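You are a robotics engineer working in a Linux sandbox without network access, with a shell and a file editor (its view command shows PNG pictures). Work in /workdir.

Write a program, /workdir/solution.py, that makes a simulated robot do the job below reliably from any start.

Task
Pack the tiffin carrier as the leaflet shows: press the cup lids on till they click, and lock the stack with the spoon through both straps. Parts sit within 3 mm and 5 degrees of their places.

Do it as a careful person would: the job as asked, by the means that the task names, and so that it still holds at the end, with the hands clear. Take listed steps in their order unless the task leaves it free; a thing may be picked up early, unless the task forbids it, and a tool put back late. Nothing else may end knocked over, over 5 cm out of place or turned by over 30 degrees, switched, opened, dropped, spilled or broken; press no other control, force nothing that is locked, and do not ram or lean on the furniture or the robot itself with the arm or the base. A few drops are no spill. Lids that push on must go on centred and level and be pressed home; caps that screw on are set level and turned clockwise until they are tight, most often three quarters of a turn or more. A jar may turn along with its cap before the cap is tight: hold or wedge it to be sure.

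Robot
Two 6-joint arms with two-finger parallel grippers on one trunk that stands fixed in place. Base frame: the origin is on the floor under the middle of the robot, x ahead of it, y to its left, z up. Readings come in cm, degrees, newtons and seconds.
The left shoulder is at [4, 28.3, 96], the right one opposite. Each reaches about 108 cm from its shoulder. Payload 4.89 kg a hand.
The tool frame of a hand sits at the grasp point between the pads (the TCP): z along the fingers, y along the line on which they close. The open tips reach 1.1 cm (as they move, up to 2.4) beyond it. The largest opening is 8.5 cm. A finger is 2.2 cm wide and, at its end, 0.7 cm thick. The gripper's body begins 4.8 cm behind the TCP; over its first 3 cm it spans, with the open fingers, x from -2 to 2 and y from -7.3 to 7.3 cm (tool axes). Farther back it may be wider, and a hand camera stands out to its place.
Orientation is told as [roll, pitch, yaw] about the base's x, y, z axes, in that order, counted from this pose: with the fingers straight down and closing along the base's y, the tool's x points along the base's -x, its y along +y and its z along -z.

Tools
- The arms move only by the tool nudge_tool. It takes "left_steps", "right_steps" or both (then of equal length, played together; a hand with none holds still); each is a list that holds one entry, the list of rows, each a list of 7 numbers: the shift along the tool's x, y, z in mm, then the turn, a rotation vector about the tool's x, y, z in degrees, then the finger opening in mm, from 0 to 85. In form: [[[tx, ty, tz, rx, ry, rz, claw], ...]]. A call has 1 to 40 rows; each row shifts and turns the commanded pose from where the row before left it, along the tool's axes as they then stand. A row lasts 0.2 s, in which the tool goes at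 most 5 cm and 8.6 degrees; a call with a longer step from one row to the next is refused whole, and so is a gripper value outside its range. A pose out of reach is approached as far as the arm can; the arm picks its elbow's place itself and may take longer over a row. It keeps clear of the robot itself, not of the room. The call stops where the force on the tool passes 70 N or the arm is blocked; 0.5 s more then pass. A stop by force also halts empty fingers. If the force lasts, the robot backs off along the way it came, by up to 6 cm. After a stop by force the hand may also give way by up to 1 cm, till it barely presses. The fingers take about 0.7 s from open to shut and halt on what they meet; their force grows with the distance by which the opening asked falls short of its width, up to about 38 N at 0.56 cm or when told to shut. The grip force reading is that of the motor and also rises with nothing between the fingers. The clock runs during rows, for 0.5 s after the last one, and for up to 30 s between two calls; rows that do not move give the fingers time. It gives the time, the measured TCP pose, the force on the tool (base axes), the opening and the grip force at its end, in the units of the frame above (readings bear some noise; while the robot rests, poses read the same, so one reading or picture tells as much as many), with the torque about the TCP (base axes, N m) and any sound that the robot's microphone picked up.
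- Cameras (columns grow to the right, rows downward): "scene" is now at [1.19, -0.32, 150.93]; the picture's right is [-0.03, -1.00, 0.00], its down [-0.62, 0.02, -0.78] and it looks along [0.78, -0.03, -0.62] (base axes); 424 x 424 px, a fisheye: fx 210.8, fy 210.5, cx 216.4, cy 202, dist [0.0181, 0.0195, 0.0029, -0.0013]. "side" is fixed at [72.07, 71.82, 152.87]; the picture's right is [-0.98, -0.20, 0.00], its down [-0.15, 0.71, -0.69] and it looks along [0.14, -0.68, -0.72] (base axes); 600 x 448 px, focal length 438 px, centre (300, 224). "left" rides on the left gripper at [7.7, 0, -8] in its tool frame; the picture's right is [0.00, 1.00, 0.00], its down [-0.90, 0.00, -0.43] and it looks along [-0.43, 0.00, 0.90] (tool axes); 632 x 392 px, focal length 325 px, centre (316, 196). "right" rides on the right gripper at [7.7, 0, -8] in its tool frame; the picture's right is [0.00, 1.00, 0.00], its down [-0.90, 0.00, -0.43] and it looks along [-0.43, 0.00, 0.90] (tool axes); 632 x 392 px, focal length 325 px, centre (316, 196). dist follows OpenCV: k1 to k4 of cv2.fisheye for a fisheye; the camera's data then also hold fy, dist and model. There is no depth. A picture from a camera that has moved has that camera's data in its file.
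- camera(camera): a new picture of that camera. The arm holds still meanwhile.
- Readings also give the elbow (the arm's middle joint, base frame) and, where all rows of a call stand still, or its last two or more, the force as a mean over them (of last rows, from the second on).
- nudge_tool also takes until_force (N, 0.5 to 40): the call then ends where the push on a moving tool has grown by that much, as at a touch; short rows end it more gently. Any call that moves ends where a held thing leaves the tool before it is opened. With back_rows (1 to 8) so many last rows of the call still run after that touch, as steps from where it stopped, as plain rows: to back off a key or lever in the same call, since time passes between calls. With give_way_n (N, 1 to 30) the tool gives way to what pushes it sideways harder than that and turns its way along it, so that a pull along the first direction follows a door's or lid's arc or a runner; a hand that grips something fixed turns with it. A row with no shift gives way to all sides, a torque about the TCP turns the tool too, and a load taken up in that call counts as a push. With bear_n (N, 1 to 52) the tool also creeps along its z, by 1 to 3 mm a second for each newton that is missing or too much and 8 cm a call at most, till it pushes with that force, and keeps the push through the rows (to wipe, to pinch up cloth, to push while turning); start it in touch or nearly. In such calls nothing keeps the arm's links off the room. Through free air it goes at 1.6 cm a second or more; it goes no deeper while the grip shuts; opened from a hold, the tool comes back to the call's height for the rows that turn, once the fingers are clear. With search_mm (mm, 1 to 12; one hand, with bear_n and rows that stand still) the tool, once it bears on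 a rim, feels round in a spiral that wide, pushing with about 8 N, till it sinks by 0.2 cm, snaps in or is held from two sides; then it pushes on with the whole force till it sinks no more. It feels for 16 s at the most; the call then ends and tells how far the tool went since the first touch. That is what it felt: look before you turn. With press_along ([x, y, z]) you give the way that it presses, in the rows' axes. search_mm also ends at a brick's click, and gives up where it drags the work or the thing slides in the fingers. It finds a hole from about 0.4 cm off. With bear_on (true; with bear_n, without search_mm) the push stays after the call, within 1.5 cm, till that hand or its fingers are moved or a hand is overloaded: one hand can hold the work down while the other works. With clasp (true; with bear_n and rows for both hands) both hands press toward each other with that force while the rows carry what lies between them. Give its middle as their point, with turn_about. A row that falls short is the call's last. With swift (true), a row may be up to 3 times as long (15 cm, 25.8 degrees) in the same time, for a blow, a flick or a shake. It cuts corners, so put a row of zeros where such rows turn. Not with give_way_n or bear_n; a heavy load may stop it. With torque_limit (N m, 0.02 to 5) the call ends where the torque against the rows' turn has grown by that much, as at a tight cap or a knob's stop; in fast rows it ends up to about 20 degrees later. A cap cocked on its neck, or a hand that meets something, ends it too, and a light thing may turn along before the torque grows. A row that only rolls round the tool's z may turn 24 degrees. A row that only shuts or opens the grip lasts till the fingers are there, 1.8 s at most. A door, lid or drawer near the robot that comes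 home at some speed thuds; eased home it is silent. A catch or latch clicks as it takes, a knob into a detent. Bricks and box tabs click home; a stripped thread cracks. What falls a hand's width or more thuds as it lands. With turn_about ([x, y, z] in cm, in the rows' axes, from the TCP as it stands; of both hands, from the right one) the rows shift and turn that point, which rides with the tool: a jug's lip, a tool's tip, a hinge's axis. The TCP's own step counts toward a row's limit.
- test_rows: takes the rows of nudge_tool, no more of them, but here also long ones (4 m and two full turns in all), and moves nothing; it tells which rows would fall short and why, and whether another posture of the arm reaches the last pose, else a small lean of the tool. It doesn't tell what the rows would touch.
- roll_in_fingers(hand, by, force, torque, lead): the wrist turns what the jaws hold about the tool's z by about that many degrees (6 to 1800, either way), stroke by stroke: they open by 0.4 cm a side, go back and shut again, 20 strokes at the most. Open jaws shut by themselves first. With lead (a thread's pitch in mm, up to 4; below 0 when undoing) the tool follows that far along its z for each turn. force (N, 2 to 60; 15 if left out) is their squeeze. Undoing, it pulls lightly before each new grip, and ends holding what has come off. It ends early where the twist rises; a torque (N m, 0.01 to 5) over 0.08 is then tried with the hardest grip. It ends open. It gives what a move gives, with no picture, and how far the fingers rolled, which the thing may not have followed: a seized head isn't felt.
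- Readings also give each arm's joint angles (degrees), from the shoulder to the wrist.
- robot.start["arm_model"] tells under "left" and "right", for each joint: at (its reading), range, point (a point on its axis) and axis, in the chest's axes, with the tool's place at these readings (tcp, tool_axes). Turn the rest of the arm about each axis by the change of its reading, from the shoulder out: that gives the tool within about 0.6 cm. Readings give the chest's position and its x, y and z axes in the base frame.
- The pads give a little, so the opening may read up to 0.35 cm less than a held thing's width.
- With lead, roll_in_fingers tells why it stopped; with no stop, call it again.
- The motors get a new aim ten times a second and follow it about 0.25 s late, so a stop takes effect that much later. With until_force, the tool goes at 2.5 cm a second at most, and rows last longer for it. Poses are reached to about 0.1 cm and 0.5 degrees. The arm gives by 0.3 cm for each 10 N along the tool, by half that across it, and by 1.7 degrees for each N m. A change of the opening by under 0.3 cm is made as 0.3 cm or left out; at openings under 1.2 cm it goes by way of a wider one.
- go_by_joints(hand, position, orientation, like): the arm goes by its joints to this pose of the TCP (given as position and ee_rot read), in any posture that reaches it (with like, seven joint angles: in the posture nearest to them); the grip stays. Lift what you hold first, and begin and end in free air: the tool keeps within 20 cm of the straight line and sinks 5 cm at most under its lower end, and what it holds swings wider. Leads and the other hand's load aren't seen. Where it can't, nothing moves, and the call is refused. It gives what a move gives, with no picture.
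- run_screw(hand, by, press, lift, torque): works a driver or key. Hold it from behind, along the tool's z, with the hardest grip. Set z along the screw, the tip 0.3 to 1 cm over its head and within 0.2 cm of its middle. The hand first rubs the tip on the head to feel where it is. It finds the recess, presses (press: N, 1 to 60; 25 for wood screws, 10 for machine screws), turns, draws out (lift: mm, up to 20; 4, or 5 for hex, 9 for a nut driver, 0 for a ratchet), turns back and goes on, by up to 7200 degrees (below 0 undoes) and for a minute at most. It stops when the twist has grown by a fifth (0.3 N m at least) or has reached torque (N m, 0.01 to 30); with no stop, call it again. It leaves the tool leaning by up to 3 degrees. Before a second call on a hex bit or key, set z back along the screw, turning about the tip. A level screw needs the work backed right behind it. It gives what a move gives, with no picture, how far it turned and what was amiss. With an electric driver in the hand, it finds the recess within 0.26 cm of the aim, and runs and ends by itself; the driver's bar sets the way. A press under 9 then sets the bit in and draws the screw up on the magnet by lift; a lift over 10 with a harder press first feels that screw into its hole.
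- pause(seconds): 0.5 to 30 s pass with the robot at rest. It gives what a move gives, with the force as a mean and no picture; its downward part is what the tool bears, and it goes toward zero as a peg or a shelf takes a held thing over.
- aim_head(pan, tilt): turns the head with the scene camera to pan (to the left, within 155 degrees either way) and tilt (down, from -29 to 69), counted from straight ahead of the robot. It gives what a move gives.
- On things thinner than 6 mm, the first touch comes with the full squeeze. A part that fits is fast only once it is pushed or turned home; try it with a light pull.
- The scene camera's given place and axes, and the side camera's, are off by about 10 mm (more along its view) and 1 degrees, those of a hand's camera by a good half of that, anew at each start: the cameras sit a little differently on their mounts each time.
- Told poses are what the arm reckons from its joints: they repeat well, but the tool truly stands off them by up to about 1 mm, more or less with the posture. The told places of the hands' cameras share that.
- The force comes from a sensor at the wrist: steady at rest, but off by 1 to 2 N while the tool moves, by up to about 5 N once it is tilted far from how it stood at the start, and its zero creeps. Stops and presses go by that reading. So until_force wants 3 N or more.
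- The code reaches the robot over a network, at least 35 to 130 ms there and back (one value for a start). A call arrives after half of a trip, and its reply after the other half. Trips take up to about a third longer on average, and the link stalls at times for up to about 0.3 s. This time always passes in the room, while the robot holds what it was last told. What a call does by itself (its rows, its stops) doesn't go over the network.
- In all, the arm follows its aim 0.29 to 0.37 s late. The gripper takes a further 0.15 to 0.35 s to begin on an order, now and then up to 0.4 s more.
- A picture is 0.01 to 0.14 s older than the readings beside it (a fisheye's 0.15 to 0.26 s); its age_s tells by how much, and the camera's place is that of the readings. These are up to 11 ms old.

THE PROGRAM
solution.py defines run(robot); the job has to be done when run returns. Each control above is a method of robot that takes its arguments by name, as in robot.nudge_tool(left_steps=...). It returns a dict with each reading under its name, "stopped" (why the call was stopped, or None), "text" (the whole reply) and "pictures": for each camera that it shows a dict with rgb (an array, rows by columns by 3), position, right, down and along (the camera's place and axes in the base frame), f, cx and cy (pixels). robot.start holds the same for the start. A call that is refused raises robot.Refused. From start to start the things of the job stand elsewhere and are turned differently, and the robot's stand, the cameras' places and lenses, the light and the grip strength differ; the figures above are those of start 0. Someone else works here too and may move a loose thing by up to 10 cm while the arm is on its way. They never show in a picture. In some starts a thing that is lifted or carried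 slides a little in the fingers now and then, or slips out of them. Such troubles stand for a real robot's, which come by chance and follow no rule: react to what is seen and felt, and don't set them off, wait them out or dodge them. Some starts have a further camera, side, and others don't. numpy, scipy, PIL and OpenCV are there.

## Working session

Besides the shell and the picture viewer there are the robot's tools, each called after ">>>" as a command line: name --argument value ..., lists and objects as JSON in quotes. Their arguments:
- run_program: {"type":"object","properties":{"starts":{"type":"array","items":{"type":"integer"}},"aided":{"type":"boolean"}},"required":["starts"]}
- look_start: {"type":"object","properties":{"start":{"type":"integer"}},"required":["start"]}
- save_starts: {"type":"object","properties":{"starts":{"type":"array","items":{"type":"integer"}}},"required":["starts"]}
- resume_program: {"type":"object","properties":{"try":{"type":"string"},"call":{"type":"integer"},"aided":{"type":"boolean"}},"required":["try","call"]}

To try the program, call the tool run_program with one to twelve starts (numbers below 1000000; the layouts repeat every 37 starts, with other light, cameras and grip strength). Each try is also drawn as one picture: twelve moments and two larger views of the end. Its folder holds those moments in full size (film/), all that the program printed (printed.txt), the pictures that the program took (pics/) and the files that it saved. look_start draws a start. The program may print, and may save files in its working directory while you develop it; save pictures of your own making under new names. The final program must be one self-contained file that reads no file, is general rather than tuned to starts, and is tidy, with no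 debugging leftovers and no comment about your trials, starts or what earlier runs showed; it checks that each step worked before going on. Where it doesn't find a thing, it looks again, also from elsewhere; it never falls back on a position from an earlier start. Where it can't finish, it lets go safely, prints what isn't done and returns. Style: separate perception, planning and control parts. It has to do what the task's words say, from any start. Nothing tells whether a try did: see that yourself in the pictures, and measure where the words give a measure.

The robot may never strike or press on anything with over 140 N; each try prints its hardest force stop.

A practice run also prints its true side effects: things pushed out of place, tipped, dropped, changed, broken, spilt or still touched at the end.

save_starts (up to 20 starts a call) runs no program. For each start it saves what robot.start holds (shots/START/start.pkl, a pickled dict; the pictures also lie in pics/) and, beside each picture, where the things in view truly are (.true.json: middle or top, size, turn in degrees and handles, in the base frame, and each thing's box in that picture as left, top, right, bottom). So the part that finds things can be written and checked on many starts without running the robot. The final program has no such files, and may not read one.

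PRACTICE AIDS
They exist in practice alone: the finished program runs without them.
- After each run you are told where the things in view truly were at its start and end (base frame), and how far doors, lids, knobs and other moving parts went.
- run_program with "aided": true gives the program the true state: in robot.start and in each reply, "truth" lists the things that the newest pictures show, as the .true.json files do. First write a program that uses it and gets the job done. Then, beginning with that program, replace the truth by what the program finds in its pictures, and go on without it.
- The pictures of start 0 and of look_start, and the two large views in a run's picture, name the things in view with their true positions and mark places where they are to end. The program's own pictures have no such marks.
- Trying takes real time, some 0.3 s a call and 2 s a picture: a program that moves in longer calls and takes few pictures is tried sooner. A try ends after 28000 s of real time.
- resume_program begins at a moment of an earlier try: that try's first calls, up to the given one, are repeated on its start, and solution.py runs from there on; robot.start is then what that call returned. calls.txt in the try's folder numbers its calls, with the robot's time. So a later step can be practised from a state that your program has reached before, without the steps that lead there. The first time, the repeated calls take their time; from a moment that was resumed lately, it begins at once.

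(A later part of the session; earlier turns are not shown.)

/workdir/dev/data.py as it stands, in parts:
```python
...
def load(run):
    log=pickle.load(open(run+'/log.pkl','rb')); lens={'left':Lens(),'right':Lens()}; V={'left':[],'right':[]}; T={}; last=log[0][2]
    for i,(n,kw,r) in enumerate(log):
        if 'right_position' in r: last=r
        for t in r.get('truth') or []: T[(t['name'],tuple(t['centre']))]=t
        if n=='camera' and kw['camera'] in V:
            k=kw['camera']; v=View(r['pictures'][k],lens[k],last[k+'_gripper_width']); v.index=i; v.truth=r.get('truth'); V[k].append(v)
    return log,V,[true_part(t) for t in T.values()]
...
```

>>> run_program --starts '[1,3,5,7,8,10,11,16,18,19,22,23]' --aided true

```text
start 1: the program ran to its end; ended at 1501 s after 647 calls; force stops 0; side effects: none; picture: runs/044_start1/film.png
truly, at the start (base frame, cm): tiffin frame middle [65.8, -54.6, 83.2], turned 169.0 degrees; deep tiffin tin middle [66.8, -28.7, 78.6], turned 26.0 degrees; tiffin cover middle [83.6, -18.0, 76.6], turned 40.0 degrees; flatbread tin middle [97.4, -27.7, 77.4], turned -8.0 degrees; relish cup middle [31.3, -80.8, 77.1], turned -134.0 degrees; tiffin divider middle [36.8, -87.8, 77.4], turned -126.0 degrees; fried dumpling middle [50.6, -63.4, 77.4], turned 45.0 degrees; relish cup middle [34.1, -58.9, 77.1], turned 45.0 degrees; deep tiffin tin middle [81.8, -40.0, 78.6], turned 40.0 degrees; fried dumpling middle [45.8, -68.3, 77.4], turned 85.0 degrees; tiffin handle middle [51.4, -72.0, 79.1], turned -135.0 degrees; relish cup middle [25.7, -75.4, 77.1], turned -65.0 degrees; fried dumpling middle [28.9, -65.1, 77.4], turned -151.0 degrees; locking spoon middle [53.1, -78.5, 76.7], turned -135.0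 degrees; relish cup lid middle [45.1, -58.7, 76.7], turned 45.0 degrees; relish cup lid middle [39.6, -64.3, 76.7], turned 45.0 degrees
truly, at the end (base frame, cm): tiffin frame middle [55.2, -43.9, 83.2], turned -134.0 degrees; deep tiffin tin middle [55.2, -44.0, 77.4], turned 62.0 degrees; tiffin cover middle [55.3, -44.1, 89.5], turned 35.0 degrees; flatbread tin middle [55.2, -44.0, 87.2], turned 55.0 degrees; relish cup middle [57.5, -46.2, 76.4], turned -107.0 degrees; tiffin divider middle [55.5, -42.7, 82.2], turned -13.0 degrees; fried dumpling middle [52.8, -41.7, 82.2], turned 47.0 degrees; relish cup middle [55.8, -41.0, 76.4], turned -45.0 degrees; deep tiffin tin middle [55.1, -44.0, 82.9], turned 65.0 degrees; fried dumpling middle [58.3, -43.2, 82.2], turned -175.0 degrees; tiffin handle middle [55.2, -44.0, 93.3], turned 46.0 degrees; relish cup middle [52.3, -44.9, 76.4], turned 31.0 degrees; fried dumpling middle [54.4, -47.3, 82.2], turned -9.0 degrees; locking spoon middle [53.7, -45.7, 90.9], turned -133.0 degrees; relish cup lid middle [55.8, -41.0, 78.6], turned -65.0 degrees; relish cup lid middle [52.3, -44.9, 78.6], turned 113.0 degrees
The carrier is packed and locked.

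start 3: the program ran to its end; ended at 1548 s after 662 calls; force stops 0; side effects: none; picture: runs/044_start3/film.png
truly, at the start (base frame, cm): tiffin frame middle [77.9, -7.8, 83.2], turned -35.0 degrees; deep tiffin tin middle [65.4, 11.5, 78.6], turned -168.0 degrees; tiffin cover middle [66.2, 28.5, 76.6], turned 175.0 degrees; flatbread tin middle [83.8, 40.9, 77.3], turned 44.0 degrees; relish cup middle [65.3, -38.7, 77.1], turned 18.0 degrees; tiffin divider middle [80.5, -47.3, 77.4], turned -7.0 degrees; fried dumpling middle [80.8, -21.6, 77.4], turned 90.0 degrees; relish cup middle [65.9, -29.9, 77.1], turned 90.0 degrees; deep tiffin tin middle [82.9, 15.8, 78.6], turned -130.0 degrees; fried dumpling middle [80.8, -28.4, 77.4], turned 130.0 degrees; tiffin handle middle [87.4, -27.1, 79.1], turned -90.0 degrees; relish cup middle [64.8, -47.7, 77.1], turned -10.0 degrees; fried dumpling middle [93.0, -47.5, 77.4], turned -60.0 degrees; locking spoon middle [93.2, -30.5, 76.7], turned -90.0 degrees; relish cup lid middle [73.6, -22.1, 76.7], turned 90.0 degrees; relish cup lid middle [73.6, -29.9, 76.7], turned 90.0 degrees
truly, at the end (base frame, cm): tiffin frame middle [70.9, -5.3, 83.2], turned -89.0 degrees; deep tiffin tin middle [71.0, -5.3, 77.4], turned 135.0 degrees; tiffin cover middle [71.0, -5.3, 89.5], turned -144.0 degrees; flatbread tin middle [70.9, -5.3, 87.2], turned -13.0 degrees; relish cup middle [74.0, -5.2, 76.4], turned 27.0 degrees; tiffin divider middle [70.3, -4.1, 82.2], turned 31.0 degrees; fried dumpling middle [72.6, -2.5, 82.2], turned 149.0 degrees; relish cup middle [69.4, -2.6, 76.4], turned 33.0 degrees; deep tiffin tin middle [70.9, -5.3, 82.9], turned -176.0 degrees; fried dumpling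 middle [72.6, -8.1, 82.2], turned 39.0 degrees; tiffin handle middle [70.9, -5.4, 93.3], turned -89.0 degrees; relish cup middle [69.4, -8.2, 76.4], turned 60.0 degrees; fried dumpling middle [67.7, -5.4, 82.2], turned 48.0 degrees; locking spoon middle [70.9, -7.6, 90.9], turned -89.0 degrees; relish cup lid middle [69.4, -2.6, 78.6], turned 13.0 degrees; relish cup lid middle [74.0, -5.2, 78.6], turned 89.0 degrees
Setback: the cup isn't where it was.
The carrier is packed and locked.

start 5: the program ran to its end; ended at 1505 s after 638 calls; force stops 0; side effects: none; picture: runs/044_start5/film.png
truly, at the start (base frame, cm): tiffin frame middle [86.7, -4.2, 83.2], turned -108.0 degrees; deep tiffin tin middle [65.9, 19.6, 78.6], turned -114.0 degrees; tiffin cover middle [69.2, 40.1, 76.6], turned 123.0 degrees; flatbread tin middle [88.9, 42.0, 77.4], turned -161.0 degrees; relish cup middle [65.0, -22.1, 77.1], turned -62.0 degrees; tiffin divider middle [88.2, -47.2, 77.4], turned -174.0 degrees; fried dumpling middle [74.2, -21.0, 77.4], turned -81.0 degrees; relish cup middle [65.9, -28.9, 77.1], turned 90.0 degrees; deep tiffin tin middle [83.0, 17.6, 78.6], turned -179.0 degrees; fried dumpling middle [80.3, -21.7, 77.4], turned -69.0 degrees; tiffin handle middle [87.4, -26.0, 79.1], turned -90.0 degrees; relish cup middle [69.0, -36.7, 77.1], turned -80.0 degrees; fried dumpling middle [75.8, -39.7, 77.4], turned 66.0 degrees; locking spoon middle [93.2, -29.4, 76.7], turned -90.0 degrees; relish cup lid middle [64.9, -43.1, 76.7], turned -89.0 degrees; relish cup lid middle [73.0, -29.8, 76.7], turned 180.0 degrees
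truly, at the end (base frame, cm): tiffin frame middle [70.0, -1.7, 83.2], turned -89.0 degrees; deep tiffin tin middle [70.0, -1.7, 77.4], turned 177.0 degrees; tiffin cover middle [70.0, -1.7, 89.5], turned 74.0 degrees; flatbread tin middle [70.0, -1.7, 87.2], turned 159.0 degrees; relish cup middle [73.3, -1.6, 76.4], turned -86.0 degrees; tiffin divider middle [71.3, -1.7, 82.2], turned -89.0 degrees; fried dumpling middle [71.6, -4.5, 82.2], turned -151.0 degrees; relish cup middle [68.4, 1.0, 76.4], turned 32.0 degrees; deep tiffin tin middle [69.9, -1.7, 82.9], turned 132.0 degrees; fried dumpling middle [66.7, -1.7, 82.2], turned -76.0 degrees; tiffin handle middle [70.0, -1.7, 93.3], turned -89.0 degrees; relish cup middle [68.5, -4.4, 76.4], turned -12.0 degrees; fried dumpling middle [71.5, 1.2, 82.2], turned 136.0 degrees; locking spoon middle [70.1, -4.1, 90.9], turned -89.0 degrees; relish cup lid middle [73.3, -1.6, 78.6], turned -40.0 degrees; relish cup lid middle [68.4, 1.0, 78.6], turned 111.0 degrees
Setback: the cup isn't where it was.
The carrier is packed and locked.

start 7: the program ran to its end; ended at 1454 s after 622 calls; force stops 0; side effects: none; picture: runs/044_start7/film.png
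truly, at the start (base frame, cm): tiffin frame middle [79.2, -4.4, 83.2], turned -62.0 degrees; deep tiffin tin middle [68.9, 16.8, 78.6], turned -158.0 degrees; tiffin cover middle [67.4, 41.5, 76.6], turned 173.0 degrees; flatbread tin middle [87.3, 38.1, 77.4], turned 34.0 degrees; relish cup middle [66.0, -21.5, 77.1], turned 90.0 degrees; tiffin divider middle [84.7, -41.3, 77.4], turned 0.0 degrees; fried dumpling middle [82.0, -25.2, 77.4], turned 14.0 degrees; relish cup middle [64.9, -44.1, 77.1], turned 87.0 degrees; deep tiffin tin middle [85.6, 20.4, 78.6], turned 93.0 degrees; fried dumpling middle [66.7, -30.0, 77.4], turned 33.0 degrees; tiffin handle middle [87.5, -26.5, 79.1], turned -90.0 degrees; relish cup middle [72.0, -40.5, 77.1], turned -61.0 degrees; fried dumpling middle [80.9, -34.6, 77.4], turned 170.0 degrees; locking spoon middle [93.3, -29.9, 76.7], turned -90.0 degrees; relish cup lid middle [75.9, -17.6, 76.3], turned -129.0 degrees; relish cup lid middle [73.7, -29.3, 76.7], turned 90.0 degrees
truly, at the end (base frame, cm): tiffin frame middle [69.5, -3.3, 83.2], turned -87.0 degrees; deep tiffin tin middle [69.5, -3.3, 77.4], turned 142.0 degrees; tiffin cover middle [69.5, -3.4, 89.5], turned 133.0 degrees; flatbread tin middle [69.4, -3.3, 87.2], turned -7.0 degrees; relish cup middle [72.7, -3.1, 76.4], turned 87.0 degrees; tiffin divider middle [68.7, -2.2, 82.2], turned 33.0 degrees; fried dumpling middle [66.1, -3.5, 82.2], turned 18.0 degrees; relish cup middle [67.8, -0.8, 76.4], turned 45.0 degrees; deep tiffin tin middle [69.4, -3.3, 82.9], turned 44.0 degrees; fried dumpling middle [71.3, -6.1, 82.2], turned -23.0 degrees; tiffin handle middle [69.5, -3.4, 93.3], turned -87.0 degrees; relish cup middle [68.0, -6.1,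 76.4], turned 13.0 degrees; fried dumpling middle [70.9, -0.3, 82.2], turned -128.0 degrees; locking spoon middle [69.7, -5.6, 90.9], turned -87.0 degrees; relish cup lid middle [68.0, -6.1, 78.6], turned 97.0 degrees; relish cup lid middle [72.7, -3.1, 78.6], turned 127.0 degrees
The carrier is packed and locked.

start 8: the program ran to its end; ended at 1530 s after 650 calls; force stops 0; side effects: none; picture: runs/044_start8/film.png
truly, at the start (base frame, cm): tiffin frame middle [72.3, -2.3, 83.2], turned 4.0 degrees; deep tiffin tin middle [71.5, 19.0, 78.6], turned 89.0 degrees; tiffin cover middle [65.0, 38.0, 76.6], turned -55.0 degrees; flatbread tin middle [87.4, 34.4, 77.4], turned 89.0 degrees; relish cup middle [66.0, -21.5, 77.1], turned 90.0 degrees; tiffin divider middle [85.6, -49.5, 77.4], turned -173.0 degrees; fried dumpling middle [80.9, -21.0, 77.4], turned 90.0 degrees; relish cup middle [66.0, -29.3, 77.1], turned 90.0 degrees; deep tiffin tin middle [87.1, 18.8, 78.6], turned 89.0 degrees; fried dumpling middle [80.7, -34.8, 77.4], turned 167.0 degrees; tiffin handle middle [87.5, -26.5, 79.1], turned -90.0 degrees; relish cup middle [74.6, -49.8, 76.5], turned 170.0 degrees; fried dumpling middle [65.5, -38.9, 77.4], turned 53.0 degrees; locking spoon middle [93.3, -29.9, 76.7], turned -90.0 degrees; relish cup lid middle [74.2, -19.3, 76.7], turned -43.0 degrees; relish cup lid middle [73.7, -29.3, 76.7], turned 90.0 degrees
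truly, at the end (base frame, cm): tiffin frame middle [70.5, -3.3, 83.2], turned -90.0 degrees; deep tiffin tin middle [70.5, -3.3, 77.4], turned 19.0 degrees; tiffin cover middle [70.5, -3.3, 89.5], turned -54.0 degrees; flatbread tin middle [70.4, -3.3, 87.2], turned 49.0 degrees; relish cup middle [73.6, -3.3, 76.4], turned 61.0 degrees; tiffin divider middle [71.8, -3.3, 82.2], turned -90.0 degrees; fried dumpling middle [67.1, -3.2, 82.2], turned 81.0 degrees; relish cup middle [68.8, -0.6, 76.4], turned 31.0 degrees; deep tiffin tin middle [70.4, -3.3, 82.9], turned 59.0 degrees; fried dumpling middle [72.1, -0.5, 82.2], turned -133.0 degrees; tiffin handle middle [70.5, -3.2, 93.3], turned -90.0 degrees; relish cup middle [68.9, -6.0, 76.4], turned -67.0 degrees; fried dumpling middle [72.0, -6.1, 82.2], turned 3.0 degrees; locking spoon middle [70.5, -5.6, 90.9], turned -90.0 degrees; relish cup lid middle [68.9, -6.0, 78.6], turned -60.0 degrees; relish cup lid middle [68.8, -0.6, 78.6], turned 21.0 degrees
The carrier is packed and locked.

start 10: the program ran to its end; ended at 1450 s after 632 calls; force stops 0; side effects: none; picture: runs/044_start10/film.png
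truly, at the start (base frame, cm): tiffin frame middle [84.9, -2.6, 83.2], turned 122.0 degrees; deep tiffin tin middle [66.3, 14.7, 78.6], turned -172.0 degrees; tiffin cover middle [67.8, 33.1, 76.6], turned 49.0 degrees; flatbread tin middle [86.6, 41.1, 77.4], turned -43.0 degrees; relish cup middle [67.0, -20.5, 77.1], turned -164.0 degrees; tiffin divider middle [88.2, -50.8, 76.6], turned 123.0 degrees; fried dumpling middle [80.9, -21.0, 77.4], turned 90.0 degrees; relish cup middle [64.5, -32.7, 77.1], turned -177.0 degrees; deep tiffin tin middle [86.4, 19.2, 78.6], turned 91.0 degrees; fried dumpling middle [80.9, -27.8, 77.4], turned 130.0 degrees; tiffin handle middle [87.5, -26.5, 79.1], turned -90.0 degrees; relish cup middle [64.8, -42.7, 77.1], turned -146.0 degrees; fried dumpling middle [74.0, -36.3, 77.4], turned -59.0 degrees; locking spoon middle [93.3, -30.0, 76.7], turned -90.0 degrees; relish cup lid middle [74.3, -17.2, 76.0], turned -77.0 degrees; relish cup lid middle [73.7, -29.3, 76.7], turned 90.0 degrees
truly, at the end (base frame, cm): tiffin frame middle [70.1, -3.3, 83.2], turned 89.0 degrees; deep tiffin tin middle [70.2, -3.4, 77.4], turned 127.0 degrees; tiffin cover middle [70.1, -3.4, 89.5], turned 7.0 degrees; flatbread tin middle [70.1, -3.4, 87.2], turned -84.0 degrees; relish cup middle [73.2, -3.4, 76.4], turned -174.0 degrees; tiffin divider middle [69.4, -4.5, 82.2], turned 149.0 degrees; fried dumpling middle [66.8, -3.4, 82.2], turned 84.0 degrees; relish cup middle [68.7, -0.8, 76.4], turned 123.0 degrees; deep tiffin tin middle [70.1, -3.4, 82.9], turned 49.0 degrees; fried dumpling middle [71.8, -0.6, 82.2], turned 158.0 degrees; tiffin handle middle [70.2, -3.4, 93.3], turned -91.0 degrees; relish cup middle [68.5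, -6.1, 76.4], turned -77.0 degrees; fried dumpling middle [71.8, -6.2, 82.2], turned -111.0 degrees; locking spoon middle [70.0, -5.8, 90.9], turned -90.0 degrees; relish cup lid middle [68.5, -6.1, 78.6], turned 11.0 degrees; relish cup lid middle [73.2, -3.4, 78.6], turned 50.0 degrees
Setback: the cup isn't where it was.
The carrier is packed and locked.

start 11: the program ran to its end; ended at 1565 s after 738 calls; force stops 0; side effects: none; picture: runs/044_start11/film.png
truly, at the start (base frame, cm): tiffin frame middle [77.2, -4.2, 83.2], turned 178.0 degrees; deep tiffin tin middle [68.1, 16.8, 78.6], turned -148.0 degrees; tiffin cover middle [68.4, 41.1, 76.6], turned 17.0 degrees; flatbread tin middle [93.8, 42.5, 77.2], turned 160.0 degrees; relish cup middle [66.0, -21.5, 77.1], turned 90.0 degrees; tiffin divider middle [78.4, -48.2, 77.6], turned 44.0 degrees; fried dumpling middle [80.9, -21.0, 77.4], turned 90.0 degrees; relish cup middle [66.1, -45.9, 77.1], turned 132.0 degrees; deep tiffin tin middle [85.1, 12.2, 78.6], turned 166.0 degrees; fried dumpling middle [80.9, -27.8, 77.4], turned 130.0 degrees; tiffin handle middle [87.5, -26.5, 79.1], turned -90.0 degrees; relish cup middle [64.6, -37.8, 77.1], turned 94.0 degrees; fried dumpling middle [89.6, -46.0, 77.4], turned 52.0 degrees; locking spoon middle [93.3, -30.0, 76.7], turned -90.0 degrees; relish cup lid middle [73.7, -21.5, 76.7], turned 90.0 degrees; relish cup lid middle [71.3, -28.9, 76.7], turned 127.0 degrees
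truly, at the end (base frame, cm): tiffin frame middle [70.4, -3.4, 83.2], turned 90.0 degrees; deep tiffin tin middle [70.4, -3.4, 77.4], turned 152.0 degrees; tiffin cover middle [70.5, -3.3, 89.5], turned -27.0 degrees; flatbread tin middle [70.5, -3.4, 87.2], turned 67.0 degrees; relish cup middle [73.4, -3.4, 76.4], turned 88.0 degrees; tiffin divider middle [69.8, -4.7, 82.2], turned 151.0 degrees; fried dumpling middle [72.0, -0.6, 82.2], turned 139.0 degrees; relish cup middle [68.7, -0.8, 76.4], turned 87.0 degrees; deep tiffin tin middle [70.4, -3.5, 82.9], turned 144.0 degrees; fried dumpling middle [72.1, -6.3, 82.2], turned 42.0 degrees; tiffin handle middle [71.6, -23.0, 77.1], turned -98.0 degrees; relish cup middle [68.9, -6.2, 76.4], turned 163.0 degrees; fried dumpling middle [67.1, -3.5, 82.2], turned 123.0 degrees; locking spoon middle [93.3, -30.0, 76.7], turned -90.0 degrees; relish cup lid middle [68.9, -6.2, 78.6], turned 177.0 degrees; relish cup lid middle [73.4, -3.4, 78.6], turned -93.0 degrees
Setback: the lid isn't where it was.
Setback: the handle slipped out of the fingers.
Stopped: the handle can't be found. Not done: handle, spoon

start 16: the program ran to its end; ended at 1534 s after 679 calls; force stops 0; side effects: none; picture: runs/044_start16/film.png
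truly, at the start (base frame, cm): tiffin frame middle [75.8, -5.0, 83.2], turned -38.0 degrees; deep tiffin tin middle [65.5, 17.0, 78.6], turned -126.0 degrees; tiffin cover middle [67.3, 40.2, 76.4], turned 128.0 degrees; flatbread tin middle [91.4, 39.7, 77.2], turned -108.0 degrees; relish cup middle [65.6, -21.7, 77.1], turned 90.0 degrees; tiffin divider middle [84.3, -41.5, 77.4], turned 0.0 degrees; fried dumpling middle [74.2, -47.6, 77.4], turned 45.0 degrees; relish cup middle [65.1, -44.1, 77.1], turned -9.0 degrees; deep tiffin tin middle [84.2, 17.3, 78.6], turned -144.0 degrees; fried dumpling middle [81.2, -26.7, 77.4], turned 160.0 degrees; tiffin handle middle [87.1, -26.6, 79.1], turned -90.0 degrees; relish cup middle [65.6, -37.3, 77.1], turned 90.0 degrees; fried dumpling middle [80.5, -34.8, 77.4], turned 170.0 degrees; locking spoon middle [92.9, -30.1, 76.7], turned -90.0 degrees; relish cup lid middle [73.3, -21.7, 76.7], turned 90.0 degrees; relish cup lid middle [66.9, -30.2, 76.7], turned -35.0 degrees
truly, at the end (base frame, cm): tiffin frame middle [70.6, -4.8, 83.2], turned -90.0 degrees; deep tiffin tin middle [70.5, -4.9, 77.4], turned 162.0 degrees; tiffin cover middle [70.5, -4.8, 89.5], turned 79.0 degrees; flatbread tin middle [70.6, -4.9, 87.2], turned -176.0 degrees; relish cup middle [73.7, -4.8, 76.4], turned 84.0 degrees; tiffin divider middle [69.9, -3.6, 82.2], turned 30.0 degrees; fried dumpling middle [72.2, -7.6, 82.2], turned 5.0 degrees; relish cup middle [69.1, -2.1, 76.4], turned -25.0 degrees; deep tiffin tin middle [70.5, -4.8, 82.9], turned 168.0 degrees; fried dumpling middle [67.2, -4.8, 82.2], turned 161.0 degrees; tiffin handle middle [70.5, -4.9, 93.3], turned -90.0 degrees; relish cup middle [68.9, -7.4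, 76.4], turned 155.0 degrees; fried dumpling middle [72.2, -2.0, 82.2], turned -131.0 degrees; locking spoon middle [70.6, -7.1, 90.9], turned -91.0 degrees; relish cup lid middle [69.1, -2.1, 78.6], turned 143.0 degrees; relish cup lid middle [73.7, -4.8, 78.6], turned -1.0 degrees
Setback: the cup isn't where it was.
Setback: the cover slipped out of the fingers.
The carrier is packed and locked.

start 18: the program ran to its end; ended at 1508 s after 650 calls; force stops 0; side effects: none; picture: runs/044_start18/film.png
truly, at the start (base frame, cm): tiffin frame middle [76.4, -14.5, 83.2], turned 103.0 degrees; deep tiffin tin middle [70.2, 9.2, 78.6], turned 147.0 degrees; tiffin cover middle [68.8, 32.5, 76.4], turned 168.0 degrees; flatbread tin middle [92.4, 30.4, 77.4], turned -61.0 degrees; relish cup middle [65.6, -30.5, 77.1], turned -108.0 degrees; tiffin divider middle [77.3, -57.8, 77.4], turned -144.0 degrees; fried dumpling middle [80.9, -31.0, 77.4], turned 90.0 degrees; relish cup middle [66.0, -39.3, 77.1], turned 90.0 degrees; deep tiffin tin middle [87.3, 8.7, 78.6], turned 90.0 degrees; fried dumpling middle [80.9, -37.8, 77.4], turned 130.0 degrees; tiffin handle middle [87.5, -36.5, 79.1], turned -90.0 degrees; relish cup middle [65.0, -48.8, 77.1], turned 179.0 degrees; fried dumpling middle [94.3, -55.1, 77.4], turned -141.0 degrees; locking spoon middle [93.3, -39.9, 76.7], turned -90.0 degrees; relish cup lid middle [74.0, -27.6, 76.2], turned 137.0 degrees; relish cup lid middle [66.1, -56.6, 76.7], turned -158.0 degrees
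truly, at the end (base frame, cm): tiffin frame middle [70.5, -13.4, 83.2], turned 90.0 degrees; deep tiffin tin middle [70.6, -13.3, 77.4], turned 76.0 degrees; tiffin cover middle [70.5, -13.3, 89.5], turned 137.0 degrees; flatbread tin middle [70.5, -13.3, 87.2], turned -112.0 degrees; relish cup middle [73.6, -13.3, 76.4], turned -108.0 degrees; tiffin divider middle [71.9, -13.4, 82.2], turned -89.0 degrees; fried dumpling middle [72.2, -10.5, 82.2], turned 151.0 degrees; relish cup middle [68.9, -10.6, 76.4], turned 41.0 degrees; deep tiffin tin middle [70.5, -13.3, 82.9], turned 69.0 degrees; fried dumpling middle [72.2, -16.2, 82.2], turned 110.0 degrees; tiffin handle middle [70.5, -13.4, 93.3], turned 91.0 degrees; relish cup middle [68.9, -16.0, 76.4], turned -100.0 degrees; fried dumpling middle [67.2, -13.3, 82.2], turned -1.0 degrees; locking spoon middle [70.6, -15.6, 90.9], turned -90.0 degrees; relish cup lid middle [68.9, -16.0, 78.6], turned 55.0 degrees; relish cup lid middle [73.6, -13.3, 78.6], turned -131.0 degrees
Setback: there is no clear way.
The carrier is packed and locked.

start 19: the program ran to its end; ended at 1574 s after 694 calls; force stops 0; side effects: none; picture: runs/044_start19/film.png
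truly, at the start (base frame, cm): tiffin frame middle [86.7, -1.3, 83.2], turned -178.0 degrees; deep tiffin tin middle [69.1, 17.3, 78.6], turned 30.0 degrees; tiffin cover middle [70.4, 35.9, 76.6], turned 60.0 degrees; flatbread tin middle [94.0, 38.8, 77.4], turned 38.0 degrees; relish cup middle [65.4, -19.8, 77.1], turned -134.0 degrees; tiffin divider middle [82.3, -43.9, 77.4], turned -6.0 degrees; fried dumpling middle [80.7, -23.3, 77.4], turned 84.0 degrees; relish cup middle [64.9, -28.1, 77.1], turned -165.0 degrees; deep tiffin tin middle [87.0, 16.4, 78.6], turned 87.0 degrees; fried dumpling middle [91.4, -48.6, 77.4], turned -108.0 degrees; tiffin handle middle [86.7, -29.5, 79.1], turned -96.0 degrees; relish cup middle [71.5, -38.9, 77.1], turned 92.0 degrees; fried dumpling middle [79.2, -36.8, 77.4], turned 164.0 degrees; locking spoon middle [92.1, -33.6, 76.7], turned -96.0 degrees; relish cup lid middle [73.5, -23.0, 76.7], turned 84.0 degrees; relish cup lid middle [72.6, -30.8, 76.7], turned 84.0 degrees
truly, at the end (base frame, cm): tiffin frame middle [69.8, -5.3, 83.2], turned 89.0 degrees; deep tiffin tin middle [69.9, -5.3, 77.4], turned -36.0 degrees; tiffin cover middle [69.8, -5.3, 89.5], turned 13.0 degrees; flatbread tin middle [69.9, -5.3, 87.2], turned -48.0 degrees; relish cup middle [72.9, -5.3, 76.4], turned -141.0 degrees; tiffin divider middle [69.2, -4.1, 82.2], turned 28.0 degrees; fried dumpling middle [71.5, -2.5, 82.2], turned 135.0 degrees; relish cup middle [68.3, -2.6, 76.4], turned 137.0 degrees; deep tiffin tin middle [69.8, -5.3, 82.9], turned 60.0 degrees; fried dumpling middle [66.5, -5.2, 82.2], turned 5.0 degrees; tiffin handle middle [69.9, -5.3, 93.3], turned -91.0 degrees; relish cup middle [68.2, -7.9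, 76.4], turned 154.0 degrees; fried dumpling middle [71.4, -8.2, 82.2], turned 106.0 degrees; locking spoon middle [69.7, -7.4, 90.9], turned -91.0 degrees; relish cup lid middle [68.2, -7.9, 78.6], turned -4.0 degrees; relish cup lid middle [68.3, -2.6, 78.6], turned 15.0 degrees
The carrier is packed and locked.

start 22: the program ran to its end; ended at 1853 s after 839 calls; force stops 0; side effects: none; picture: runs/044_start22/film.png
truly, at the start (base frame, cm): tiffin frame middle [92.9, -6.7, 83.2], turned 105.0 degrees; deep tiffin tin middle [75.6, 5.9, 78.6], turned -108.0 degrees; tiffin cover middle [73.4, 34.4, 76.4], turned 109.0 degrees; flatbread tin middle [94.2, 30.0, 77.4], turned -111.0 degrees; relish cup middle [71.2, -49.0, 77.1], turned -179.0 degrees; tiffin divider middle [82.9, -56.3, 76.5], turned 154.0 degrees; fried dumpling middle [76.6, -16.2, 75.9], turned -6.0 degrees; relish cup middle [70.0, -21.9, 76.4], turned 28.0 degrees; deep tiffin tin middle [90.7, 10.9, 78.6], turned 91.0 degrees; fried dumpling middle [69.9, -31.8, 77.4], turned -174.0 degrees; tiffin handle middle [92.5, -31.5, 79.1], turned -90.0 degrees; relish cup middle [71.0, -42.1, 77.1], turned 90.0 degrees; fried dumpling middle [85.9, -39.6, 77.4], turned 170.0 degrees; locking spoon middle [98.3, -34.9, 76.7], turned -90.0 degrees; relish cup lid middle [97.2, -52.5, 76.7], turned -139.0 degrees; relish cup lid middle [78.0, -30.6, 76.7], turned -60.0 degrees
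truly, at the end (base frame, cm): tiffin frame middle [81.8, -6.8, 83.2], turned 92.0 degrees; deep tiffin tin middle [81.9, -6.9, 77.4], turned 170.0 degrees; tiffin cover middle [81.9, -6.8, 89.5], turned 70.0 degrees; flatbread tin middle [81.9, -6.9, 87.2], turned -119.0 degrees; relish cup middle [84.9, -6.7, 76.4], turned -23.0 degrees; tiffin divider middle [83.1, -6.8, 82.2], turned -88.0 degrees; fried dumpling middle [83.5, -3.8, 82.3], turned 36.0 degrees; relish cup middle [80.2, -4.1, 76.4], turned -88.0 degrees; deep tiffin tin middle [81.9, -6.9, 82.9], turned 92.0 degrees; fried dumpling middle [83.6, -9.8, 82.2], turned 126.0 degrees; tiffin handle middle [85.5, -31.8, 77.1], turned -90.0 degrees; relish cup middle [80.5, -9.4, 76.4], turned 172.0 degrees; fried dumpling middle [78.6, -7.0, 82.2], turned -178.0 degrees; locking spoon middle [98.3, -34.9, 76.7], turned -90.0 degrees; relish cup lid middle [80.5, -9.4, 78.6], turned 84.0 degrees; relish cup lid middle [84.9, -6.7, 78.6], turned -8.0 degrees
Setback: the cup won't go down.
Setback: the deep tin slipped out of the fingers.
Setback: the handle slipped out of the fingers.
Stopped: the handle can't be found. Not done: handle, spoon

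start 23: the program ran to its end; ended at 1550 s after 671 calls; force stops 0; side effects: none; picture: runs/044_start23/film.png
truly, at the start (base frame, cm): tiffin frame middle [84.7, -4.6, 83.2], turned -174.0 degrees; deep tiffin tin middle [67.4, 18.4, 78.6], turned 22.0 degrees; tiffin cover middle [69.4, 36.7, 76.6], turned 108.0 degrees; flatbread tin middle [89.8, 32.6, 77.4], turned -28.0 degrees; relish cup middle [64.6, -27.2, 77.1], turned 60.0 degrees; tiffin divider middle [84.5, -47.7, 77.4], turned -1.0 degrees; fried dumpling middle [80.9, -27.3, 77.4], turned 89.0 degrees; relish cup middle [65.9, -35.5, 77.1], turned 89.0 degrees; deep tiffin tin middle [87.6, 14.2, 78.6], turned 88.0 degrees; fried dumpling middle [80.8, -34.1, 77.4], turned 129.0 degrees; tiffin handle middle [87.5, -32.9, 79.1], turned -91.0 degrees; relish cup middle [65.9, -43.3, 77.1], turned 89.0 degrees; fried dumpling middle [70.0, -53.0, 77.4], turned 82.0 degrees; locking spoon middle [93.2, -36.4, 76.7], turned -91.0 degrees; relish cup lid middle [73.2, -23.4, 76.0], turned -29.0 degrees; relish cup lid middle [73.6, -35.5, 76.7], turned 89.0 degrees
truly, at the end (base frame, cm): tiffin frame middle [70.8, -8.7, 83.2], turned 90.0 degrees; deep tiffin tin middle [70.8, -8.7, 77.4], turned -46.0 degrees; tiffin cover middle [70.7, -8.8, 89.5], turned 69.0 degrees; flatbread tin middle [70.8, -8.7, 87.2], turned -68.0 degrees; relish cup middle [73.9, -8.7, 76.4], turned 61.0 degrees; tiffin divider middle [70.1, -7.5, 82.2], turned 30.0 degrees; fried dumpling middle [72.4, -5.7, 82.2], turned -180.0 degrees; relish cup middle [69.2, -5.9, 76.4], turned 61.0 degrees; deep tiffin tin middle [70.8, -8.7, 82.9], turned 78.0 degrees; fried dumpling middle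 [67.5, -8.7, 82.2], turned 131.0 degrees; tiffin handle middle [70.7, -8.8, 93.3], turned 90.0 degrees; relish cup middle [69.2, -11.3, 76.4], turned 165.0 degrees; fried dumpling middle [72.4, -11.5, 82.2], turned 43.0 degrees; locking spoon middle [70.9, -10.9, 90.9], turned -91.0 degrees; relish cup lid middle [69.2, -11.3, 78.6], turned 141.0 degrees; relish cup lid middle [73.9, -8.7, 78.6], turned 91.0 degrees
Setback: the lid slipped out of the fingers.
Setback: the lid isn't where it was.
The carrier is packed and locked.
```

```bash
cd /workdir; for s in 11 22; do grep -A14 "PICK handle" runs/044_start$s/out.txt | cut -c1-170; done; cat dev/mosaic.py; python3 - <<'E'
import pickle
for s in (11,22):
    log,S=pickle.load(open(f'/workdir/runs/044_start{s}/log2.pkl','rb'))
    print([t for n,kw,r in log for t in r.get('truth') or [] if 'handle' in t['name']][-1])
E
```

```text
[595] PICK handle [ 87.57 -26.55  76.4 ] right slant 0 merit 1.65 t=970 sim=1335
[602]    follow 2 True handle s0.73 tilt 0.0/0 err [ 0.03 -0.05  0.05] yaw -0.0 raw s0.82 z 76.55 t 0.3
[607]    REPLY stopped in row 7 (right hand): the held thing left the tool; the commanded pose is now the measured one thud
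Setback: the handle slipped out of the fingers.
[614]    stack 3 stack s0.54 tilt 0.0/0 err [ 0.08 -0.06  0.11] yaw -0.1
[614] look over [ 87.47 -26.52 101.12] ['handle']
[625]    now missing ['handle'] spoon s0.72 tilt 0.0/0 err [ 0.04 -0.01  0.  ] yaw -0.0
[625] look over [ 87.53 -26.55  76.4 ] ['handle']
[635]    now missing ['handle'] spoon s0.73 tilt 0.0/0 err [ 0.04 -0.02  0.  ] yaw -0.1
[635] look over [ 86.51 -25.54  74.  ] ['handle']
[645]    now missing ['handle'] spoon s0.72 tilt 0.0/0 err [ 0.06 -0.02  0.  ] yaw -0.1
[645] look over [ 72.51 -25.56  74.  ] ['handle']
[655]    now missing ['handle'] spoon s0.72 tilt 0.0/0 err [ 0.06 -0.02  0.  ] yaw -0.1
[655] look over [ 86.54 -45.54  74.  ] ['handle']
[665]    now missing ['handle'] spoon s0.72 tilt 0.0/0 err [ 0.06 -0.02  0.  ] yaw -0.1
[696] PICK handle [ 92.56 -31.54  76.4 ] right slant 0 merit 1.55 t=1162 sim=1610
[703]    follow 2 True handle s0.63 tilt 0.0/0 err [ 0.07 -0.01  0.05] yaw -0.1 raw s0.65 z 76.48 t 0.1
[708]    REPLY stopped in row 7 (right hand): the held thing left the tool; the commanded pose is now the measured one thud
Setback: the handle slipped out of the fingers.
[715]    stack 3 stack s0.46 tilt 0.0/0 err [ 0.13 -0.09  0.07] yaw 0.7
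[715] look over [ 89.59 -31.91 101.14] ['handle']
[726]    now missing ['handle'] spoon s0.66 tilt 0.0/0 err [ 0.05 -0.04  0.  ] yaw -0.1
[726] look over [ 92.57 -31.51  76.4 ] ['handle']
[736]    now missing ['handle'] spoon s0.65 tilt 0.0/0 err [ 0.04 -0.01  0.  ] yaw -0.1
[736] look over [ 91.34 -31.87  74.  ] ['handle']
[746]    now missing ['handle'] spoon s0.66 tilt 0.0/0 err [ 0.05 -0.02  0.  ] yaw -0.1
[746] look over [ 77.35 -32.32  74.  ] ['handle']
[756]    now missing ['handle'] spoon s0.66 tilt 0.0/0 err [ 0.05 -0.02  0.  ] yaw -0.1
[756] look over [ 91.98 -51.86  74.  ] ['handle']
[766]    now missing ['handle'] spoon s0.66 tilt 0.0/0 err [ 0.05 -0.02  0.  ] yaw -0.1
# mosaic.py RUN:i:x,y,z[:halfsize] ... : crops of hand views round a point
exec(open('/workdir/dev/data2.py').read())
ims=[]; cache={}
for a in sys.argv[1:]:
    run,ii,p,*h=a.split(':'); p=np.array(list(map(float,p.split(',')))); h=float(h[0]) if h else 7
    if run not in cache: cache[run]=load2('/workdir/runs/'+run)
    log,S,idx,view=cache[run]
    lo,hi=(list(map(int,ii.split('-')))*2)[:2]
    for i in [i for i in idx if lo<=i<=hi]:
        v=view(i); c=v.project(p); r=h*v.focal/norm(p-place_of(v.camera))
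        im=cv2.resize(draw(v,[],240/(2*r),(c[0]-r,c[1]-r,c[0]+r,c[1]+r)),(240,240)); cv2.putText(im,f'{run} {i}',(3,15),0,.45,(0,255,255),1); ims.append(im)
while len(ims)%5: ims.append(0*ims[0])
cv2.imwrite('/workdir/pics/m1.png',np.vstack([np.hstack(ims[i:i+5]) for i in range(0,len(ims),5)]))
{'name': 'tiffin handle', 'centre': [71.6, -23.0, 77.1], 'size': [14.8, 3.4, 5.5], 'yaw': -98.0, 'tilt': 94, 'foot_top_z': [75.2, 79.0]}
{'name': 'tiffin handle', 'centre': [85.5, -31.8, 77.1], 'size': [14.8, 3.4, 5.5], 'yaw': -90.0, 'tilt': 94, 'foot_top_z': [75.3, 79.0]}
```

```bash
cd /workdir; OMP_NUM_THREADS=1 python3 dev/mosaic.py 044_start11:646-655:71.6,-23,77.1:10 044_start22:737-746:85.5,-31.8,77.1:10; OMP_NUM_THREADS=1 python3 dev/slips.py 2>&1 | tail -5; cat dev/slips.py | head -20; grep -h "slipped" runs/0[234]*/out.txt | sort | uniq -c
```

```text
import sys,pickle,glob,re,numpy as np
for run in sorted(g for a in sys.argv[1:] for g in glob.glob(f'/workdir/runs/{a}*')):
    try: log,S=pickle.load(open(run+'/log2.pkl','rb'))
    except Exception: continue
    L=open(run+'/out.txt').read().split('\n'); n=0
    for l in L:
        m=re.match(r'\[(\d+)\]',l)
        if m: n=int(m[1])
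        if 'slipped out' in l:
            i=n
            while i<len(log) and not(log[i][0]=='nudge_tool' and any(log[i][2][s+'_gripper_width']<.1 and s+'_steps' in log[i][1] for s in('left','right'))): i+=1
            if i>=len(log): print(run,l); continue
            kw,r=log[i][1:]; s='right' if 'right_steps' in kw else 'left'
            j=i
            while not(log[j][0]=='nudge_tool' and len(log[j][1].get(s+'_steps',[[]])[0])==1): j-=1
            g=log[j][2]; d=np.subtract(r[s+'_position'],g[s+'_position'])
            print(run[14:],l[13:-27],'call',i,'+%d'%(i-j),'dt %.1f'%(r['time_s']-g['time_s']),'moved',d.round(1),(r['stopped'] or '')[8:20],'of',len(kw[s+'_steps'][0]),r.get('heard',''))
      1 Setback: the cover slipped out of the fingers.
     10 Setback: the cup slipped out of the fingers.
      1 Setback: the deep tin slipped out of the fingers.
      1 Setback: the divider slipped out of the fingers.
      1 Setback: the dumpling slipped out of the fingers.
      2 Setback: the frame slipped out of the fingers.
      4 Setback: the handle slipped out of the fingers.
      4 Setback: the lid slipped out of the fingers.
      2 Setback: the spoon slipped out of the fingers.
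```

View /workdir/pics/m1.png

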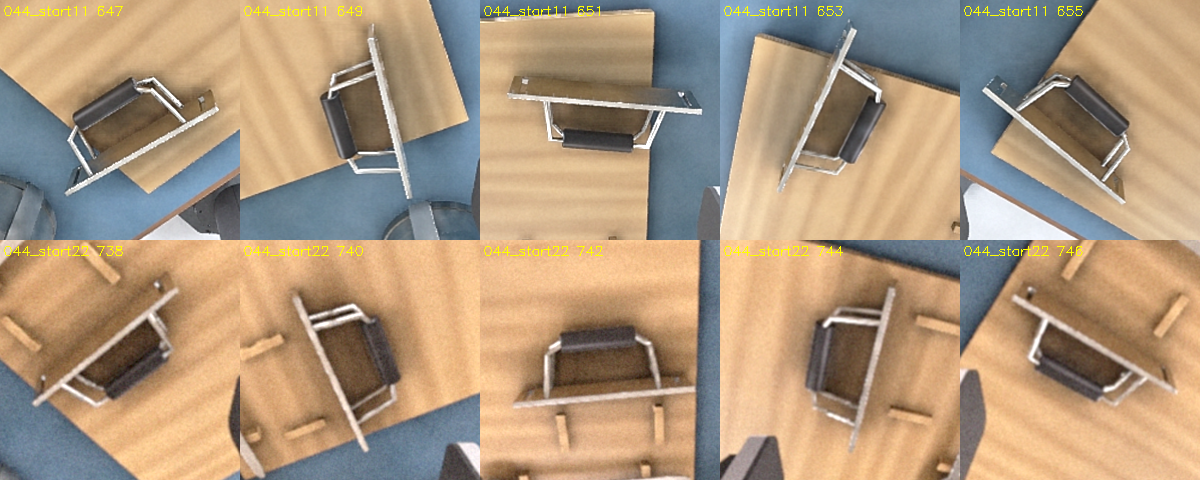

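```bash
cd /workdir; sed -n 322,460p src/p4_planning.py
```

```text
def way_to(scene, shape, target, grasp):
    """Tool poses for a part at the target pose: in free air, near, and at the part."""
    inside, last = scene.in_stack(place_of(target)), GRIPS[shape].near
    rise = max(scene.overhead - place_of(target)[2], last + 1) if inside else last + 5.5
    axis = target[:3, 2] if tilt_of(target) < 60 and shape.kind is shape else UP
    near = shifted(target @ grasp, last * axis)
    if inside and shape.radius > 3:
        outer = shifted(near, (rise - last) * UP)
    else:
        outer = near @ pose((last - rise) / max(abs(near[:3, 2] @ axis), 0.5) * UP)
    return [outer, near, target @ grasp]


def threading_pose(seat, held, short, aside, up):
    """The tool's pose with the held spoon this far short of its seat and its tip aimed this far off.

    The spoon swings about the point that lies in the near strap when the tip is at the far one.
    """
    span = 12.8
    swing = pose(axes=rotation(np.degrees([0, up, -aside]) / span))
    return seat @ pose([short + TIP + span, 0, WINDOW_PLAY]) @ swing @ pose(-(TIP + span) * X) @ inverse(held.pose)


@dataclass
class Transfer:
    side: str
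    grasp: np.ndarray  # the tool in the part's frame
    turn: float  # of the part on its seat, by which it doesn't look any different
    merit: float


def turns_of(shape):
    return range(0, 360, shape.period) if shape.period else GRIPS[shape].spins


def plan_transfer(scene, sides, part, target):
    """The best way for one of the arms to take the part and to put it at the target; or None."""
    for higher in (0, 0.2, 0.4):
        plans = transfers(scene, sides, part, target, higher)
        if plans:
            return max(plans, key=lambda plan: plan.merit)
    return None


def transfers(scene, sides, part, target, higher):
    """The ways that can be gone with the part held this much higher than is best."""
    grip, plans = GRIPS[part.shape], []
    for side in sorted(sides, key=lambda side: norm(part.place - ARM_BASE[side])):
        space = Space(scene, side, without=part)
        for style in grip.styles(higher):
            def merits(where, width):
                ways = {spin: way_to(scene, part.shape, where, turned(UP, spin) @ style) for spin in grip.spins}
                return {spin: space.merit(way, width) for spin, way in ways.items()}

            puts = merits(target, grip.release)
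            if max(puts.values()) > -np.inf:
                slant = 0.01 * (180 - tilt_of(style))
                for (spin, take), turn in itertools.product(merits(part.pose, grip.opening).items(),
                                                            turns_of(part.shape)):
                    put = puts.get((spin + turn) % 360, -np.inf)
                    merit = min(take, put) + 0.2 * (take + put) - slant
                    plans.append(Transfer(side, turned(UP, spin) @ style, turn, merit))
        if any(plan.merit > 0 for plan in plans):
            break
    return [plan for plan in plans if plan.merit > -np.inf]


def plan_turn(scene, side, held, target):
    """The best turn on its seat for a part that is already held; or None."""
    space, grasp = Space(scene, side, without=held), inverse(held.pose)
    merits = {turn: space.merit(way_to(scene, held.shape, target @ turned(UP, turn), grasp),
                                GRIPS[held.shape].release) for turn in turns_of(held.shape)}
    return max((turn for turn in merits if merits[turn] > -np.inf), key=merits.get, default=None)


def plan_righting(scene, sides, part):
    """How to take a fallen part and where to let it go, turned toward upright; or None."""
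    grip, spots = GRIPS[part.shape], free_spots(scene, part, part.pose)
    for side in sorted(sides, key=lambda side: norm(part.place - ARM_BASE[side])):
        space = Space(scene, side, without=part)

        def rated(where, grasp, width):
            return space.merit(way_to(scene, part.shape, where, grasp), width)

        takes = []
        for style in grip.styles(0):
            grasps = [turned(UP, spin) @ style for spin in grip.spins]
            takes.append((style, *max(((rated(part.pose, grasp, grip.opening), grasp) for grasp in grasps),
                                      key=lambda take: take[0])))
        for swing in RIGHTING[part.shape]:
            tipped, plans = resting(part.shape, turned(Y, swing)), []
            for spot, (style, take, grasp) in itertools.product(spots, takes):
                if take > 0 and tilt_of(tipped @ style) > 110:
                    for target in (spot @ turned(UP, yaw) @ tipped for yaw in range(0, 360, 30)):
                        put = rated(target, style, grip.release)
                        transfer = Transfer(side, grasp, 0, min(take, put) + 0.2 * (take + put))
                        plans += [(transfer, target @ style @ inverse(grasp))] * bool(put > 0)
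            if plans:
                return max(plans, key=lambda plan: plan[0].merit)
    return None


def reach_to(point):
    return min(norm((point - base)[:2]) for base in ARM_BASE.values())


def free_spots(scene, part, wished):
    """Level poses for the part on even ground, with room round them and near the wished pose."""
    others, farthest = scene.parts(without=part), np.inf
    if part.shape is FRAME:
        farthest = max(WORKING_REACH, reach_to(place_of(scene.site)) + 1)
    elif scene.stack is None:
        others.append(Part(FRAME, scene.site))
    taken = np.vstack([other.surface[::3, :2] for other in others])
    rim = (part.shape.radius + 1) * heading(np.arange(0, 360, 30))
    ranked = []
    for spot in apply(scene.table, grid(steps(-9, 9, 1), steps(-44, 44, 1), [0]).reshape(-1, 3)):
        ground = scene.ground(spot + rim)
        room = norm(taken - spot[:2]).min(initial=np.inf) - part.shape.radius
        if np.ptp(ground) == 0 and room > 1 and reach_to(spot) < farthest:
            spot[2] = ground[0]
            ranked.append((min(room, 5) - 0.3 * norm((spot - place_of(wished))[:2]), spot))
    ranked.sort(key=lambda entry: -entry[0])
    return [level_pose(spot, yaw_of(wished)) for _, spot in ranked[:60:5]]


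def misfit(part, seat):
    """How far a part is off its seat, as a share of what is allowed."""
    error = inverse(seat) @ part.pose
    yaw = abs(wrapped(yaw_of(error), part.shape.period)) if part.shape.period else 0
    raised = abs(apply(error, part.shape.surface) - part.shape.surface)[:, 2].max()
    return max(norm(place_of(error)[:2]) / 0.3, raised / 0.5, tilt_of(error) / 5, yaw / 5)
```

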